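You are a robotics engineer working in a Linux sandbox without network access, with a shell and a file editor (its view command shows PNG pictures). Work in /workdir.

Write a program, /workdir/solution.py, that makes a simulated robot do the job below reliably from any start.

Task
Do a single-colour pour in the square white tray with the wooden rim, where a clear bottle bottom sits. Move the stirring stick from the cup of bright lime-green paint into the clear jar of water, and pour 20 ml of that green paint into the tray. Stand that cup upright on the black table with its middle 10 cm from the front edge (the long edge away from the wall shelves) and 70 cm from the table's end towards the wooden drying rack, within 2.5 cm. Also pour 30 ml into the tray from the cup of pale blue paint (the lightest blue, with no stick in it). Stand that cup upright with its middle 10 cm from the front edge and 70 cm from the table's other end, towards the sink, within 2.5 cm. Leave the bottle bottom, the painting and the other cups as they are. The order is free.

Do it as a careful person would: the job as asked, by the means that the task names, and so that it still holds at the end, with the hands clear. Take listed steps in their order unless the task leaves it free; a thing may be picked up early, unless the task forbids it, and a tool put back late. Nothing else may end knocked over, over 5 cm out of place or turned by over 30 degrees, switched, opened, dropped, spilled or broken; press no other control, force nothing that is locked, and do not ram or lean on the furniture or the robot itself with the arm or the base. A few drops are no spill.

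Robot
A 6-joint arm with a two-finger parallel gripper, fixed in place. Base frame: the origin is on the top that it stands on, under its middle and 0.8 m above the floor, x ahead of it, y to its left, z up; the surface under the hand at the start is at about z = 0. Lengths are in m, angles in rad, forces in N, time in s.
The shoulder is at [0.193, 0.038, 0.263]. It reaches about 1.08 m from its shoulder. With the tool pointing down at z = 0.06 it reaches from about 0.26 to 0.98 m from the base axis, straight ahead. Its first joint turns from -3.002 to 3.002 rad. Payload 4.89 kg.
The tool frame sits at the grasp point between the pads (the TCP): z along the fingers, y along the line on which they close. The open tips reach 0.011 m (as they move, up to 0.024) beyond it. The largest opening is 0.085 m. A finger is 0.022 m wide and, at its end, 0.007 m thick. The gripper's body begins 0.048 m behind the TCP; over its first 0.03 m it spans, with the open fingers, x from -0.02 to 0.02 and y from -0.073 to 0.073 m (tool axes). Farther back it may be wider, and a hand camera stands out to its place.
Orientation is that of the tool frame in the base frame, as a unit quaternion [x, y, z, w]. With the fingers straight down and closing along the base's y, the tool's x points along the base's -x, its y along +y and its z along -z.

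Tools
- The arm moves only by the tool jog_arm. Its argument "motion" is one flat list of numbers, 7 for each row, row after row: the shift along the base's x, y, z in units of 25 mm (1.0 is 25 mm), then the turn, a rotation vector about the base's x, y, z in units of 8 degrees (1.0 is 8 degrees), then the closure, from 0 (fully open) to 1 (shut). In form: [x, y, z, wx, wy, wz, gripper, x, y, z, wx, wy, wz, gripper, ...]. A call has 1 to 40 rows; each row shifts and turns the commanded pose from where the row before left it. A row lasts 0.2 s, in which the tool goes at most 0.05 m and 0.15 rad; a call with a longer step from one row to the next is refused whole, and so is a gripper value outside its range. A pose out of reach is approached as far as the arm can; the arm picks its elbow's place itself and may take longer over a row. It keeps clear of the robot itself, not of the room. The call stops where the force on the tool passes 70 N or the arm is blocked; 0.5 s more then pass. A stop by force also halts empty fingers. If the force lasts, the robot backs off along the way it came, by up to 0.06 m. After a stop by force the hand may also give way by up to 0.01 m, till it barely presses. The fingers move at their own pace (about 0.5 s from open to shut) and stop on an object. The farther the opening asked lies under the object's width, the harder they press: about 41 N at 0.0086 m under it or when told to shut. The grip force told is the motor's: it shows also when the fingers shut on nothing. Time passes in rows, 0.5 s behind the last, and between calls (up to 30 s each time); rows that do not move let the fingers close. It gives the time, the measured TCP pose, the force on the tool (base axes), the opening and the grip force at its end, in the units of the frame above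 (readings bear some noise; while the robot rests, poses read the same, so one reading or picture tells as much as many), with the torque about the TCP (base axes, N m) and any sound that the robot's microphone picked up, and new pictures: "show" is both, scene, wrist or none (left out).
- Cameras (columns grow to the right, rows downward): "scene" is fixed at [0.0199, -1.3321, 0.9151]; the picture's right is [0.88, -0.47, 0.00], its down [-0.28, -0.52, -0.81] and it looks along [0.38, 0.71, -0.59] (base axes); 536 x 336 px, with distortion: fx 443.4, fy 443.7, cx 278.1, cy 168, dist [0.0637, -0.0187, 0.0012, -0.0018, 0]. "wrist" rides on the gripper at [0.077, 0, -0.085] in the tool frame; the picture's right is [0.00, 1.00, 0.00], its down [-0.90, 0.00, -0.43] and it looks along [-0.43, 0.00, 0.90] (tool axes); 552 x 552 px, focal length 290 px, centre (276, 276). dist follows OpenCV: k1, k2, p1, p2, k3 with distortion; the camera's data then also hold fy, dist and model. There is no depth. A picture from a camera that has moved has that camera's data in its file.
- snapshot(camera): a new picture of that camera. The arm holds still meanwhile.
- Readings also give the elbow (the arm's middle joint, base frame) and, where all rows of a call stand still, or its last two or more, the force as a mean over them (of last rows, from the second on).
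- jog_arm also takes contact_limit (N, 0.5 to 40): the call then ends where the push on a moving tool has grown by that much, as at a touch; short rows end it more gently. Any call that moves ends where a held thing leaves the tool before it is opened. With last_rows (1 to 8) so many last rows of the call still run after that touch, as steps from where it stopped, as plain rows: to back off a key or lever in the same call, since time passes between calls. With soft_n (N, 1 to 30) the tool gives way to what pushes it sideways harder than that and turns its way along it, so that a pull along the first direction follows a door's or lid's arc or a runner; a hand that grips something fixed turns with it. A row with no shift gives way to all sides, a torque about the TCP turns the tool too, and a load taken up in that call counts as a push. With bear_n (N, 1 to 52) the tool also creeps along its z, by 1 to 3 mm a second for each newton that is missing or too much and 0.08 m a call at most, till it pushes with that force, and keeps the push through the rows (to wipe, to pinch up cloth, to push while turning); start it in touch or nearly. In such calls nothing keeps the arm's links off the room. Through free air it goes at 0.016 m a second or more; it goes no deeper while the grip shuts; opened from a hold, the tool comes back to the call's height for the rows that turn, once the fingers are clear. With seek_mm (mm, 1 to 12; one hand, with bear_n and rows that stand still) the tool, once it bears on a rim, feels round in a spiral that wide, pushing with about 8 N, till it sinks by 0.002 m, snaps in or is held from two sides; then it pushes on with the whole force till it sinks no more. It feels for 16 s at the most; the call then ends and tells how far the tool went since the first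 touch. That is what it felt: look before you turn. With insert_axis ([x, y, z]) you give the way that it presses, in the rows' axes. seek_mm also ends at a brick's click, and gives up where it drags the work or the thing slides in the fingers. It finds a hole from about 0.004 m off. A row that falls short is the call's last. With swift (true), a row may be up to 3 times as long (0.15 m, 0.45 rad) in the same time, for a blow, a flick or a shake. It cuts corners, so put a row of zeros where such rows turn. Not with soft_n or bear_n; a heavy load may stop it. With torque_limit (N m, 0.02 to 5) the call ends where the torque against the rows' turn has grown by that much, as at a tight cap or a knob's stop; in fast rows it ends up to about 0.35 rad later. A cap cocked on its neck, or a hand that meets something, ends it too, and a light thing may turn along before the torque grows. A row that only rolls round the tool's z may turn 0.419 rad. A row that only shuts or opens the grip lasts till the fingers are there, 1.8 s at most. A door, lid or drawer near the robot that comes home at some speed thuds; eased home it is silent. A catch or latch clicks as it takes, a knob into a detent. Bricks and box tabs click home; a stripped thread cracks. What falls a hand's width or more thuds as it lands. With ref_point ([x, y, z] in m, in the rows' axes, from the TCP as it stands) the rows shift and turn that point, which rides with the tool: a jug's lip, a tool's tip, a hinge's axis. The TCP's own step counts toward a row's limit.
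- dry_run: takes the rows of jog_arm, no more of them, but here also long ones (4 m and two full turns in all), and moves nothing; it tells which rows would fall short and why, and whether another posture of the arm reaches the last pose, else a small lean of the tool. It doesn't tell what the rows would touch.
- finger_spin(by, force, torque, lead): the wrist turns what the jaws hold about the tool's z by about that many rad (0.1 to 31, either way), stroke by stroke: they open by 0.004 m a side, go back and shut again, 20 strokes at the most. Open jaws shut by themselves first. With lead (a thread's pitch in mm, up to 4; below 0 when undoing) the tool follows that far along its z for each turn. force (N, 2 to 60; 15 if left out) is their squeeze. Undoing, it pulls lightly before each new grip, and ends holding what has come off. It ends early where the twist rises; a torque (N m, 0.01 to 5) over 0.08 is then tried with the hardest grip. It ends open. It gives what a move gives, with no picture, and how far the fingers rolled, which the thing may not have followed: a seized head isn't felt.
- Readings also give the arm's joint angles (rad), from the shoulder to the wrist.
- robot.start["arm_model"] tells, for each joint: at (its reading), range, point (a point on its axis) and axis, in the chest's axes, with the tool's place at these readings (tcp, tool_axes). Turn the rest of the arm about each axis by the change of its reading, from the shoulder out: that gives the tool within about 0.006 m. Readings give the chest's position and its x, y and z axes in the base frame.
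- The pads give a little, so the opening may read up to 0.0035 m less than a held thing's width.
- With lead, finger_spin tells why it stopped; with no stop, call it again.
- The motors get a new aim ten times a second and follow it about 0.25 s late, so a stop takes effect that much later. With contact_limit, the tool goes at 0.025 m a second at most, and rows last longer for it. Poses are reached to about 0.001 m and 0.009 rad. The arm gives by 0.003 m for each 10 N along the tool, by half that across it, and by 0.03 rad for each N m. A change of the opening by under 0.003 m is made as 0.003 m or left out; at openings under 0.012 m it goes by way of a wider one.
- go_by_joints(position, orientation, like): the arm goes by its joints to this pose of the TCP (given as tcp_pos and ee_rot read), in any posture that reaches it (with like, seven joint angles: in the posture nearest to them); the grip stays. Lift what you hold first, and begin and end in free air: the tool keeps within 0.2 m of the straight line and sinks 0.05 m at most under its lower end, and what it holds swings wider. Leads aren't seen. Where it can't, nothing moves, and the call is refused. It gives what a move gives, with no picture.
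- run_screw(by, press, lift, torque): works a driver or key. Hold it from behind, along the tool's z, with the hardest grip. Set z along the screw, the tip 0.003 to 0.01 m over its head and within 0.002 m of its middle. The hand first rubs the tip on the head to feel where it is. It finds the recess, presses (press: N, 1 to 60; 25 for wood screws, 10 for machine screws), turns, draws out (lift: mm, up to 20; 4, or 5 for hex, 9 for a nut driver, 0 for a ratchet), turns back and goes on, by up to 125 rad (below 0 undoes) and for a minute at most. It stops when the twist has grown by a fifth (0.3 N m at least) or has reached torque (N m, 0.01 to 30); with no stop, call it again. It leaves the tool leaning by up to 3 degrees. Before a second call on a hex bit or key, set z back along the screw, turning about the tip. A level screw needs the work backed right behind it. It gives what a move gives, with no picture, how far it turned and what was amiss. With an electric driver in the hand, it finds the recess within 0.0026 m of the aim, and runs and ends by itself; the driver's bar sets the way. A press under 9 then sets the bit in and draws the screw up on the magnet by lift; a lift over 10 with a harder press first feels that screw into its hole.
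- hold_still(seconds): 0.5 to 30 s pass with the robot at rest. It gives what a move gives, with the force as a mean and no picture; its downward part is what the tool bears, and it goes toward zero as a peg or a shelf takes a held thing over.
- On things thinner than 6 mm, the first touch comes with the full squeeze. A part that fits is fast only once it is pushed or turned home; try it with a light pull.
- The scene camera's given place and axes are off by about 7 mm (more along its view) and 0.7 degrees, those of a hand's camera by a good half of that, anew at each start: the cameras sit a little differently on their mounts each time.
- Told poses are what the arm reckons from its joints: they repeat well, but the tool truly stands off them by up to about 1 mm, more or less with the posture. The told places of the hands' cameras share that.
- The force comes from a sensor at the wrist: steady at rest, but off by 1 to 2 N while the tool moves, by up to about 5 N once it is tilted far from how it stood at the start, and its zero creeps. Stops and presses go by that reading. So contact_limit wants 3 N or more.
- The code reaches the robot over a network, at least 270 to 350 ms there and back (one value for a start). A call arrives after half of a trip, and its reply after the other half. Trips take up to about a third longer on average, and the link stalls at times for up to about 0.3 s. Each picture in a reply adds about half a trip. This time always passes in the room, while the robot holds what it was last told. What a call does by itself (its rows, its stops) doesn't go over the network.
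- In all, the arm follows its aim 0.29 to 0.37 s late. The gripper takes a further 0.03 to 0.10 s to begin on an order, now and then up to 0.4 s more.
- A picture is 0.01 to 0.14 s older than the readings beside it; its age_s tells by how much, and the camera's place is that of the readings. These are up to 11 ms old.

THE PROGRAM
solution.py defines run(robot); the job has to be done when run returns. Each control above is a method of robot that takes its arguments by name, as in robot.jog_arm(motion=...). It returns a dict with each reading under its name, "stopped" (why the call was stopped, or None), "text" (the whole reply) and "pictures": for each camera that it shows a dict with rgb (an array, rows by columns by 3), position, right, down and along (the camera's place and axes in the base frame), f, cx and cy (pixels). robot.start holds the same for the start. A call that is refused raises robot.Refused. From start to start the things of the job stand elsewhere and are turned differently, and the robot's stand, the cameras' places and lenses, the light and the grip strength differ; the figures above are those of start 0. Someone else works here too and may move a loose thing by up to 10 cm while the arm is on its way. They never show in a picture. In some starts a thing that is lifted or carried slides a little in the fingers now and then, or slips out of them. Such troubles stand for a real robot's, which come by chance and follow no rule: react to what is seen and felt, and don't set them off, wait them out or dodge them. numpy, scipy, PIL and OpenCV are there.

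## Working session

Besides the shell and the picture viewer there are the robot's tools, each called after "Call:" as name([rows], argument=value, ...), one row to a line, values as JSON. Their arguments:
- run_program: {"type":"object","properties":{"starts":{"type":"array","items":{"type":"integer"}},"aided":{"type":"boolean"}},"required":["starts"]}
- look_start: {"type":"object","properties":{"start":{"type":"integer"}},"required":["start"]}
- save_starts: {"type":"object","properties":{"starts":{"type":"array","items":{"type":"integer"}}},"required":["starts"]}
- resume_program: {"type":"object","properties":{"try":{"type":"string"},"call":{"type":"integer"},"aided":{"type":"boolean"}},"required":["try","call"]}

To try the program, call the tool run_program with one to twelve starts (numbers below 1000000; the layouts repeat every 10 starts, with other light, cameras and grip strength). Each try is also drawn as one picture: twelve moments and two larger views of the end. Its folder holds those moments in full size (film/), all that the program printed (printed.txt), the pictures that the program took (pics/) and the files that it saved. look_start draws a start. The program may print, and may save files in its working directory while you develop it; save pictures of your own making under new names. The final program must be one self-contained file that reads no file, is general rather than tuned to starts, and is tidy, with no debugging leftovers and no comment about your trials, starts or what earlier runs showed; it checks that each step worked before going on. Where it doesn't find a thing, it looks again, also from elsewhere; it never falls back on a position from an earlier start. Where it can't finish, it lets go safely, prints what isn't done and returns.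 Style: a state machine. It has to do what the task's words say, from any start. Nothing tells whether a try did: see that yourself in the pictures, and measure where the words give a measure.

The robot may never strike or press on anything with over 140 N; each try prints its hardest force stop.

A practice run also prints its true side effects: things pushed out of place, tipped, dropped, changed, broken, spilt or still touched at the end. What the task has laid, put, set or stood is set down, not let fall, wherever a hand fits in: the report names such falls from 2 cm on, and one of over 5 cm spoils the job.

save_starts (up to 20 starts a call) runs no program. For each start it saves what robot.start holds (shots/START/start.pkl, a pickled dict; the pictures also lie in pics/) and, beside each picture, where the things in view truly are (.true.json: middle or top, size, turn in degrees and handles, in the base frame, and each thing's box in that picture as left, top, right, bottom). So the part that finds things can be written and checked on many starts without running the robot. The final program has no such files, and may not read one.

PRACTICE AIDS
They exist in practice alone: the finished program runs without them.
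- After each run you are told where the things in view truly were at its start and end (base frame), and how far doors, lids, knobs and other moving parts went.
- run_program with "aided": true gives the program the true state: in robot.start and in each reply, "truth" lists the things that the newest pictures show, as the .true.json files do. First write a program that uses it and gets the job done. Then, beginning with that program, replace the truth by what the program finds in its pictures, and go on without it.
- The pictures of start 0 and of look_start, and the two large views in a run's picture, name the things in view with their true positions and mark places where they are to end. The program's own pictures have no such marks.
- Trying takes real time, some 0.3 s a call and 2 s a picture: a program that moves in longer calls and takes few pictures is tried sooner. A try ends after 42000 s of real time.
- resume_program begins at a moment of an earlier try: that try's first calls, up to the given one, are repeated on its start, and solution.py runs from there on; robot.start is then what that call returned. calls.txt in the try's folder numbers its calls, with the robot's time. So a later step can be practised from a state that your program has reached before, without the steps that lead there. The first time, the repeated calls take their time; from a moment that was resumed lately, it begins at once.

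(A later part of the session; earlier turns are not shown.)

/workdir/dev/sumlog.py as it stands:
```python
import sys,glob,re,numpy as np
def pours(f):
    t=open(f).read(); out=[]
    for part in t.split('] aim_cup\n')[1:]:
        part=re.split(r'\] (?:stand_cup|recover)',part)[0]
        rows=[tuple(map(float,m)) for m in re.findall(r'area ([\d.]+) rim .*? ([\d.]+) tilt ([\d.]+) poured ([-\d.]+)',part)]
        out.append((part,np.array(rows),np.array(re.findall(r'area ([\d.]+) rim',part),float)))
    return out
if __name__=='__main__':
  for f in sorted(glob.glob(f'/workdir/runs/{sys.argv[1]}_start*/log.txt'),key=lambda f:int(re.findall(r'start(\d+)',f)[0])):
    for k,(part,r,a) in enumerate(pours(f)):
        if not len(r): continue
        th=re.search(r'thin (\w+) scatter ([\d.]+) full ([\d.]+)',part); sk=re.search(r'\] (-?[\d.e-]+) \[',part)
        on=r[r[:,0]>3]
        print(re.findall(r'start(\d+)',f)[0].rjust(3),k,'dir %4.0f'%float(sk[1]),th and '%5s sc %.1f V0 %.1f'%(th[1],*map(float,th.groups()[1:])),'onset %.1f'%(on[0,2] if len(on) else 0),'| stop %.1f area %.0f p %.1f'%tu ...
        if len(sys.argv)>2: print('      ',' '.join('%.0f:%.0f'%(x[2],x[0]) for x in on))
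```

```bash
cd /workdir; python dev/sumlog.py 021 | cut -c1-200; sed -i 's/^MODE = .*/MODE = "ALL"/' solution.py; grep -n "^MODE\|^WHICH" solution.py
```

```text
  1 0 dir -180 False sc 2.5 V0 38.1 onset 73.2 | stop 78.4 area 58 p 20.3 | after [66. 67. 68. 68.] ['[23.1 23.4 23.7 23.7]']
  1 1 dir -150  True sc 1.2 V0 51.9 onset 66.0 | stop 73.9 area 67 p 27.8 | after [68. 64. 66. 66.] ['[26.6 24.9 23.  24.8]', '[26.2 26.2 25.2 26.2]']
  2 0 dir -180 False sc 2.8 V0 29.2 onset 81.6 | stop 82.5 area 48 p 16.7 | after [57. 58. 58. 59.] ['[19.9 20.3 20.3 20.5]']
  2 1 dir -150 False sc 3.1 V0 38.8 onset 73.2 | stop 83.8 area 79 p 27.6 | after [85. 87. 87. 87.] ['[29.7 30.6 30.6 30.6]']
  3 0 dir -180 False sc 2.1 V0 28.5 onset 79.2 | stop 84.8 area 50 p 17.7 | after [56. 56. 56. 56.] ['[19.5 19.5 19.5 19.7]']
  3 1 dir -150 False sc 4.9 V0 37.2 onset 73.2 | stop 84.3 area 82 p 28.6 | after [85. 86. 87. 87.] ['[29.7 30.2 30.3 30.3]']
  4 0 dir -180 False sc 4.3 V0 36.3 onset 75.6 | stop 75.6 area 47 p 16.5 | after [53. 53. 54. 54.] ['[18.5 18.6 18.8 18.8]']
  4 1 dir -165 False sc 3.4 V0 41.5 onset 69.6 | stop 81.4 area 80 p 28.1 | after [83. 86. 86. 85.] ['[29.  29.9 29.9 29.9]']
  5 0 dir -180 False sc 3.1 V0 34.6 onset 75.6 | stop 81.8 area 53 p 18.5 | after [57. 59. 59. 59.] ['[20.1 20.7 20.7 20.8]']
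  5 1 dir -150 False sc 3.3 V0 41.2 onset 70.8 | stop 79.5 area 79 p 27.8 | after [83. 85. 85. 85.] ['[29.1 29.8 29.8 29.8]']
  6 0 dir -180 False sc 2.5 V0 36.3 onset 74.4 | stop 80.7 area 52 p 18.2 | after [56. 60. 62. 62.] ['[19.5 20.9 21.5 21.5]']
  6 1 dir -150 False sc 3.0 V0 38.9 onset 74.4 | stop 83.1 area 82 p 28.7 | after [86. 86. 86. 86.] ['[30.3 30.3 30.3 30.3]']
  7 0 dir -180 False sc 3.8 V0 37.1 onset 73.2 | stop 79.2 area 53 p 18.6 | after [57. 59. 59. 59.] ['[20.1 20.8 20.8 20.8]']
  7 1 dir -150  True sc 1.7 V0 51.0 onset 64.8 | stop 75.7 area 51 p 29.7 | after [51. 51. 51. 51.] ['[27.6 22.  21.9 20.5]', '[24.  24.  22.9 22.6]', '[24.8 25.3 24.8 24.1]', '[27.9 25.7 25.4 25.4]',
  8 0 dir -180 False sc 4.1 V0 40.6 onset 74.4 | stop 77.0 area 50 p 17.3 | after [56. 59. 59. 59.] ['[19.5 20.5 20.7 20.7]']
  8 1 dir -150 False sc 4.6 V0 38.2 onset 73.2 | stop 83.1 area 79 p 27.7 | after [82. 84. 84. 84.] ['[28.8 29.3 29.3 29.3]']
 14 0 dir -180 False sc 2.8 V0 30.7 onset 80.4 | stop 83.9 area 54 p 19.0 | after [58. 64. 62. 62.] ['[20.3 22.2 21.5 21.5]']
 14 1 dir -165 False sc 3.7 V0 44.0 onset 75.6 | stop 85.3 area 82 p 28.6 | after [85. 86. 88. 89.] ['[29.7 30.1 30.8 31.2]']
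 15 0 dir -180 False sc 3.3 V0 34.0 onset 78.0 | stop 80.3 area 53 p 18.5 | after [58. 62. 65. 65.] ['[20.3 21.5 22.6 22.6]']
 15 1 dir -150  True sc 1.8 V0 50.5 onset 66.0 | stop 74.7 area 42 p 28.4 | after [42. 42. 42. 42.] ['[27.8 27.8 25.6 24.7]']
1803:MODE = "ALL"
1804:WHICH = "pale blue"
```

Call:
run_program(starts=[2,3,4,5,6,7,8,9,14,15], aided=true)

```text
start 2: the program ran to its end; ended at 168 s after 47 calls; force stops 0; side effects: spilled 45 ml or g; something was spilt; picture: runs/022_start2/film.png
truly, at the start (base frame, m): green stirring stick middle [0.569, -0.086, 0.053], turned -60.0 degrees; rinse water jar middle [0.47, -0.32, 0.05], turned -154.0 degrees; green paint cup middle [0.563, -0.076, 0.04], turned -45.0 degrees; lipped pouring panel middle [0.552, -0.509, 0.011], turned -45.0 degrees; painting table middle [0.778, -0.283, -0.4], turned -45.0 degrees; pale blue paint cup middle [0.924, -0.451, 0.04], turned -45.0 degrees; turquoise stirring stick middle [0.381, 0.017, 0.053], turned 58.0 degrees
truly, at the end (base frame, m): green stirring stick middle [0.569, -0.086, 0.053], turned -60.0 degrees; rinse water jar middle [0.47, -0.32, 0.05], turned -154.0 degrees; green paint cup middle [0.563, -0.076, 0.04], turned -45.0 degrees; lipped pouring panel middle [0.552, -0.509, 0.011], turned -45.0 degrees; painting table middle [0.778, -0.283, -0.4], turned -45.0 degrees; pale blue paint cup middle [0.673, -0.749, 0.04], turned -79.0 degrees; painting spatula middle [0.82, -0.493, 0.01], turned -124.0 degrees; aqua stirring stick middle [0.905, -0.634, 0.053], turned -62.0 degrees; aqua paint cup middle [0.9, -0.623, 0.04], turned -45.0 degrees; spare bottle bottom middle [0.551, -0.508, 0.029], turned -45.0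 degrees; blue paint cup middle [0.911, -0.54, 0.04], turned -45.0 degrees; blue stirring stick middle [0.928, -0.533, 0.056], turned 10.0 degrees; teal stirring stick middle [1.006, -0.517, 0.053], turned -32.0 degrees; teal paint cup middle [0.996, -0.51, 0.04], turned -45.0 degrees

start 3: the program ran to its end; ended at 177 s after 49 calls; force stops 0; side effects: spilled 44 ml or g; something was spilt; picture: runs/022_start3/film.png
truly, at the start (base frame, m): green stirring stick middle [0.569, -0.086, 0.053], turned -60.0 degrees; rinse water jar middle [0.448, -0.213, 0.05], turned -17.0 degrees; green paint cup middle [0.563, -0.076, 0.04], turned -45.0 degrees; lipped pouring panel middle [0.552, -0.509, 0.011], turned -45.0 degrees; painting table middle [0.778, -0.283, -0.4], turned -45.0 degrees; pale blue paint cup middle [0.924, -0.451, 0.04], turned -45.0 degrees; painted bottle bottom middle [0.662, 0.003, 0.023], turned -28.0 degrees; turquoise stirring stick middle [0.381, 0.017, 0.053], turned 58.0 degrees; turquoise paint cup middle [0.375, 0.007, 0.04], turned -45.0 degrees; wet painting middle [0.747, -0.242, 0.015], turned -43.0 degrees
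truly, at the end (base frame, m): rinse water jar middle [0.448, -0.213, 0.05], turned -17.0 degrees; lipped pouring panel middle [0.552, -0.509, 0.011], turned -45.0 degrees; painting table middle [0.778, -0.283, -0.4], turned -45.0 degrees; pale blue paint cup middle [0.67, -0.743, 0.04], turned -83.0 degrees; painting spatula middle [0.82, -0.493, 0.01], turned -124.0 degrees; aqua stirring stick middle [0.905, -0.634, 0.053], turned -62.0 degrees; aqua paint cup middle [0.9, -0.623, 0.04], turned -45.0 degrees; spare bottle bottom middle [0.551, -0.508, 0.029], turned -45.0 degrees; teal stirring stick middle [1.006, -0.517, 0.053], turned -32.0 degrees; teal paint cup middle [0.996, -0.51, 0.04], turned -45.0 degrees

start 4: the program ran to its end; ended at 180 s after 50 calls; force stops 0; side effects: spilled 46 ml or g; something was spilt; picture: runs/022_start4/film.png
truly, at the start (base frame, m): green stirring stick middle [0.534, -0.121, 0.053], turned -60.0 degrees; rinse water jar middle [0.404, -0.234, 0.05], turned -74.0 degrees; green paint cup middle [0.528, -0.111, 0.04], turned -45.0 degrees; lipped pouring panel middle [0.516, -0.544, 0.011], turned -45.0 degrees; painting table middle [0.742, -0.318, -0.4], turned -45.0 degrees; pale blue paint cup middle [0.889, -0.487, 0.04], turned -45.0 degrees; spare bottle bottom middle [0.515, -0.543, 0.029], turned -45.0 degrees; wet painting middle [0.712, -0.278, 0.015], turned -43.0 degrees; turquoise stirring stick middle [0.346, -0.019, 0.053], turned 58.0 degrees; turquoise paint cup middle [0.339, -0.028, 0.04], turned -45.0 degrees; painted bottle bottom middle [0.627, -0.032, 0.023], turned -28.0 degrees
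truly, at the end (base frame, m): rinse water jar middle [0.404, -0.234, 0.05], turned -74.0 degrees; green paint cup middle [0.528, -0.111, 0.04], turned -45.0 degrees; lipped pouring panel middle [0.516, -0.544, 0.011], turned -45.0 degrees; painting table middle [0.742, -0.318, -0.4], turned -45.0 degrees; pale blue paint cup middle [0.636, -0.78, 0.04], turned 16.0 degrees; painting spatula middle [0.784, -0.528, 0.01], turned -124.0 degrees; aqua stirring stick middle [0.869, -0.669, 0.053], turned -62.0 degrees; aqua paint cup middle [0.864, -0.659, 0.04], turned -45.0 degrees; blue paint cup middle [0.876, -0.575, 0.04], turned -45.0 degrees; blue stirring stick middle [0.892, -0.568, 0.056], turned 10.0 degrees; teal stirring stick middle [0.97, -0.553, 0.053], turned -32.0 degrees; teal paint cup middle [0.961, -0.546, 0.04], turned -45.0 degrees

start 5: the program ran to its end; ended at 182 s after 50 calls; force stops 0; side effects: spilled 47 ml or g; something was spilt; picture: runs/022_start5/film.png
truly, at the start (base frame, m): green stirring stick middle [0.569, -0.086, 0.053], turned -60.0 degrees; rinse water jar middle [0.462, -0.184, 0.05], turned 110.0 degrees; green paint cup middle [0.563, -0.076, 0.04], turned -45.0 degrees; lipped pouring panel middle [0.552, -0.509, 0.011], turned -45.0 degrees; painting table middle [0.778, -0.283, -0.4], turned -45.0 degrees; pale blue paint cup middle [0.924, -0.452, 0.04], turned -45.0 degrees
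truly, at the end (base frame, m): green stirring stick middle [0.569, -0.086, 0.053], turned -60.0 degrees; rinse water jar middle [0.462, -0.184, 0.05], turned 110.0 degrees; green paint cup middle [0.563, -0.076, 0.04], turned -45.0 degrees; lipped pouring panel middle [0.552, -0.509, 0.011], turned -45.0 degrees; painting table middle [0.778, -0.283, -0.4], turned -45.0 degrees; pale blue paint cup middle [0.669, -0.743, 0.04], turned -83.0 degrees; painting spatula middle [0.82, -0.493, 0.01], turned -124.0 degrees; aqua stirring stick middle [0.905, -0.634, 0.053], turned -62.0 degrees; aqua paint cup middle [0.9, -0.624, 0.04], turned -45.0 degrees; spare bottle bottom middle [0.55, -0.508, 0.029], turned -45.0 degrees; blue paint cup middle [0.911, -0.54, 0.04], turned -45.0 degrees; blue stirring stick middle [0.928, -0.533, 0.056], turned 10.0 degrees; teal paint cup middle [0.996, -0.511, 0.04], turned -45.0 degrees; teal stirring stick middle [1.006, -0.518, 0.053], turned -32.0 degrees

start 6: the program ran to its end; ended at 178 s after 49 calls; force stops 0; side effects: spilled 45 ml or g; something was spilt; picture: runs/022_start6/film.png
truly, at the start (base frame, m): green stirring stick middle [0.569, -0.086, 0.053], turned -60.0 degrees; rinse water jar middle [0.4, -0.159, 0.05], turned -66.0 degrees; green paint cup middle [0.563, -0.076, 0.04], turned -45.0 degrees; lipped pouring panel middle [0.552, -0.509, 0.011], turned -45.0 degrees; painting table middle [0.778, -0.283, -0.4], turned -45.0 degrees; pale blue paint cup middle [0.924, -0.451, 0.04], turned -45.0 degrees; turquoise stirring stick middle [0.381, 0.017, 0.053], turned 58.0 degrees; turquoise paint cup middle [0.375, 0.007, 0.04], turned -45.0 degrees; painted bottle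 bottom middle [0.662, 0.003, 0.023], turned -28.0 degrees; wet painting middle [0.747, -0.242, 0.015], turned -43.0 degrees
truly, at the end (base frame, m): rinse water jar middle [0.4, -0.159, 0.05], turned -66.0 degrees; green paint cup middle [0.563, -0.076, 0.04], turned -45.0 degrees; lipped pouring panel middle [0.552, -0.509, 0.011], turned -45.0 degrees; painting table middle [0.778, -0.283, -0.4], turned -45.0 degrees; pale blue paint cup middle [0.67, -0.741, 0.04], turned -83.0 degrees; painting spatula middle [0.82, -0.493, 0.01], turned -124.0 degrees; aqua stirring stick middle [0.905, -0.634, 0.053], turned -62.0 degrees; aqua paint cup middle [0.9, -0.623, 0.04], turned -45.0 degrees; spare bottle bottom middle [0.551, -0.508, 0.029], turned -45.0 degrees; blue paint cup middle [0.911, -0.54, 0.04], turned -45.0 degrees; blue stirring stick middle [0.928, -0.533, 0.056], turned 10.0 degrees; teal stirring stick middle [1.006, -0.517, 0.053], turned -32.0 degrees; teal paint cup middle [0.996, -0.51, 0.04], turned -45.0 degrees

start 7: the program ran to its end; ended at 181 s after 50 calls; force stops 0; side effects: spilled 49 ml or g; something was spilt; picture: runs/022_start7/film.png
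truly, at the start (base frame, m): green stirring stick middle [0.569, -0.086, 0.053], turned -60.0 degrees; rinse water jar middle [0.403, -0.171, 0.05], turned -50.0 degrees; green paint cup middle [0.563, -0.076, 0.04], turned -45.0 degrees; lipped pouring panel middle [0.552, -0.509, 0.011], turned -45.0 degrees; painting table middle [0.778, -0.283, -0.4], turned -45.0 degrees; pale blue paint cup middle [0.924, -0.451, 0.04], turned -45.0 degrees; turquoise stirring stick middle [0.381, 0.017, 0.053], turned 58.0 degrees; turquoise paint cup middle [0.375, 0.007, 0.04], turned -45.0 degrees; navy stirring stick middle [0.326, 0.128, 0.053], turned 105.0 degrees
truly, at the end (base frame, m): rinse water jar middle [0.403, -0.171, 0.05], turned -50.0 degrees; green paint cup middle [0.563, -0.076, 0.04], turned -45.0 degrees; lipped pouring panel middle [0.552, -0.509, 0.011], turned -45.0 degrees; painting table middle [0.778, -0.283, -0.4], turned -45.0 degrees; pale blue paint cup middle [0.671, -0.745, 0.04], turned -82.0 degrees; painting spatula middle [0.82, -0.493, 0.01], turned -124.0 degrees; aqua paint cup middle [0.9, -0.623, 0.04], turned -45.0 degrees; spare bottle bottom middle [0.551, -0.508, 0.029], turned -45.0 degrees; teal stirring stick middle [1.006, -0.517, 0.053], turned -32.0 degrees; teal paint cup middle [0.996, -0.51, 0.04], turned -45.0 degrees

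start 8: the program ran to its end; ended at 179 s after 49 calls; force stops 0; side effects: spilled 44 ml or g; something was spilt; picture: runs/022_start8/film.png
truly, at the start (base frame, m): green stirring stick middle [0.569, -0.086, 0.053], turned -60.0 degrees; rinse water jar middle [0.379, -0.203, 0.05], turned 3.0 degrees; green paint cup middle [0.563, -0.076, 0.04], turned -45.0 degrees; lipped pouring panel middle [0.552, -0.509, 0.011], turned -45.0 degrees; painting table middle [0.778, -0.283, -0.4], turned -45.0 degrees; pale blue paint cup middle [0.924, -0.451, 0.04], turned -45.0 degrees
truly, at the end (base frame, m): green paint cup middle [0.563, -0.076, 0.04], turned -45.0 degrees; lipped pouring panel middle [0.552, -0.509, 0.011], turned -45.0 degrees; painting table middle [0.778, -0.283, -0.4], turned -45.0 degrees; pale blue paint cup middle [0.671, -0.74, 0.04], turned -83.0 degrees; painting spatula middle [0.82, -0.493, 0.01], turned -124.0 degrees; aqua stirring stick middle [0.905, -0.634, 0.053], turned -62.0 degrees; aqua paint cup middle [0.9, -0.623, 0.04], turned -45.0 degrees; spare bottle bottom middle [0.551, -0.508, 0.029], turned -45.0 degrees; blue paint cup middle [0.911, -0.54, 0.04], turned -45.0 degrees; blue stirring stick middle [0.928, -0.533, 0.056], turned 10.0 degrees; teal stirring stick middle [1.006, -0.517, 0.053], turned -32.0 degrees; teal paint cup middle [0.996, -0.51, 0.04], turned -45.0 degrees

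start 9: the program ran to its end; ended at 168 s after 48 calls; force stops 0; side effects: spilled 45 ml or g; something was spilt; picture: runs/022_start9/film.png
truly, at the start (base frame, m): green stirring stick middle [0.937, -0.342, 0.053], turned 165.0 degrees; rinse water jar middle [1.001, -0.171, 0.05], turned 104.0 degrees; green paint cup middle [0.948, -0.345, 0.04], turned -180.0 degrees; lipped pouring panel middle [0.65, -0.03, 0.011], turned -180.0 degrees; painting table middle [0.65, -0.35, -0.4], turned -180.0 degrees; pale blue paint cup middle [0.427, -0.334, 0.04], turned -180.0 degrees; spare bottle bottom middle [0.651, -0.03, 0.029], turned -180.0 degrees; painting spatula middle [0.472, -0.231, 0.01], turned 101.0 degrees; blue stirring stick middle [0.367, -0.279, 0.056], turned -125.0 degrees; aqua stirring stick middle [0.312, -0.191, 0.053], turned 163.0 degrees; blue paint cup middle [0.374, -0.262, 0.04], turned -180.0 degrees; aqua paint cup middle [0.323, -0.195, 0.04], turned 180.0 degrees
truly, at the end (base frame, m): green stirring stick middle [0.937, -0.342, 0.053], turned 165.0 degrees; rinse water jar middle [1.001, -0.171, 0.05], turned 104.0 degrees; green paint cup middle [0.948, -0.345, 0.04], turned -180.0 degrees; lipped pouring panel middle [0.65, -0.03, 0.011], turned -180.0 degrees; painting table middle [0.65, -0.35, -0.4], turned -180.0 degrees; pale blue paint cup middle [0.4, 0.053, 0.04], turned 120.0 degrees; painting spatula middle [0.472, -0.231, 0.01], turned 101.0 degrees; aqua stirring stick middle [0.312, -0.191, 0.053], turned 163.0 degrees; aqua paint cup middle [0.323, -0.195, 0.04], turned 180.0 degrees; spare bottle bottom middle [0.651, -0.03, 0.029], turned -180.0 degrees; blue paint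 cup middle [0.374, -0.262, 0.04], turned -180.0 degrees; blue stirring stick middle [0.367, -0.279, 0.056], turned -125.0 degrees; teal stirring stick middle [0.323, -0.345, 0.053], turned -167.0 degrees; teal paint cup middle [0.334, -0.343, 0.04], turned 180.0 degrees
truly, parts that move: torch igniter slides from 0 (shut) to 5 (open) mm: -0 at the start, -0 to -0 on the way, -0 at the end; torch gas knob turns from 0 (shut) to 90 (open) degrees: 0 at the start, 0 to 0 on the way, 0 at the end

start 14: the program ran to its end; ended at 182 s after 49 calls; force stops 0; side effects: spilled 45 ml or g; something was spilt; picture: runs/022_start14/film.png
truly, at the start (base frame, m): rinse water jar middle [0.404, -0.234, 0.05], turned -74.0 degrees; green paint cup middle [0.528, -0.111, 0.04], turned -45.0 degrees; lipped pouring panel middle [0.516, -0.544, 0.011], turned -45.0 degrees; painting table middle [0.742, -0.318, -0.4], turned -45.0 degrees; pale blue paint cup middle [0.889, -0.487, 0.04], turned -45.0 degrees
truly, at the end (base frame, m): rinse water jar middle [0.404, -0.234, 0.05], turned -74.0 degrees; green paint cup middle [0.528, -0.111, 0.04], turned -45.0 degrees; lipped pouring panel middle [0.516, -0.544, 0.011], turned -45.0 degrees; painting table middle [0.742, -0.318, -0.4], turned -45.0 degrees; pale blue paint cup middle [0.635, -0.777, 0.04], turned 15.0 degrees; painting spatula middle [0.784, -0.528, 0.01], turned -124.0 degrees; aqua stirring stick middle [0.869, -0.669, 0.053], turned -62.0 degrees; aqua paint cup middle [0.864, -0.659, 0.04], turned -45.0 degrees; spare bottle bottom middle [0.515, -0.543, 0.029], turned -45.0 degrees; blue paint cup middle [0.876, -0.575, 0.04], turned -45.0 degrees; blue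 stirring stick middle [0.892, -0.568, 0.056], turned 10.0 degrees; teal stirring stick middle [0.97, -0.553, 0.053], turned -32.0 degrees; teal paint cup middle [0.961, -0.546, 0.04], turned -45.0 degrees

start 15: the program ran to its end; ended at 175 s after 49 calls; force stops 0; side effects: spilled 51 ml or g; something was spilt; picture: runs/022_start15/film.png
truly, at the start (base frame, m): green stirring stick middle [0.569, -0.086, 0.053], turned -60.0 degrees; rinse water jar middle [0.463, -0.184, 0.05], turned 110.0 degrees; green paint cup middle [0.563, -0.076, 0.04], turned -45.0 degrees; lipped pouring panel middle [0.552, -0.509, 0.011], turned -45.0 degrees; painting table middle [0.778, -0.283, -0.4], turned -45.0 degrees; pale blue paint cup middle [0.924, -0.451, 0.04], turned -45.0 degrees; painted bottle bottom middle [0.662, 0.003, 0.023], turned -28.0 degrees; wet painting middle [0.747, -0.242, 0.015], turned -43.0 degrees; turquoise stirring stick middle [0.381, 0.017, 0.053], turned 58.0 degrees; turquoise paint cup middle [0.375, 0.007, 0.04], turned -45.0 degrees
truly, at the end (base frame, m): rinse water jar middle [0.463, -0.184, 0.05], turned 110.0 degrees; green paint cup middle [0.563, -0.076, 0.04], turned -45.0 degrees; lipped pouring panel middle [0.552, -0.509, 0.011], turned -45.0 degrees; painting table middle [0.778, -0.283, -0.4], turned -45.0 degrees; pale blue paint cup middle [0.67, -0.743, 0.04], turned -83.0 degrees; painting spatula middle [0.82, -0.493, 0.01], turned -124.0 degrees; aqua paint cup middle [0.9, -0.623, 0.04], turned -45.0 degrees; spare bottle bottom middle [0.551, -0.508, 0.029], turned -45.0 degrees
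```

```bash
cd /workdir; ls; ls runs | tail -30; wc -l dev/p*.py; cat dev/build.sh
```

```text
dev
pics
runs
shots
solution.py
start0
020_start12
020_start13
020_start2
020_start3
020_start4
020_start5
020_start6
020_start7
020_start8
020_start9
021_start1
021_start14
021_start15
021_start2
021_start3
021_start4
021_start5
021_start6
021_start7
021_start8
022_start14
022_start15
022_start2
022_start3
022_start4
022_start5
022_start6
022_start7
022_start8
022_start9
  426 dev/p1_core.py
  617 dev/p2_vision.py
  212 dev/p3_scene.py
  548 dev/p4_job.py
   33 dev/pourdata.py
 1836 total
#!/bin/sh
# build.sh [final] [tail.py]: solution.py from the parts; "final" drops the lines marked dev
cd /workdir/dev
if [ "$1" = final ]; then cat p1_core.py p2_vision.py p3_scene.py p4_job.py | grep -v '# dev$' > ../solution.py
else cat p1_core.py p2_vision.py p3_scene.py p4_job.py $1 | grep -v 'import \*  # dev$' > ../solution.py; fi
python -c "import ast;ast.parse(open('/workdir/solution.py').read())" && wc -l ../solution.py
```

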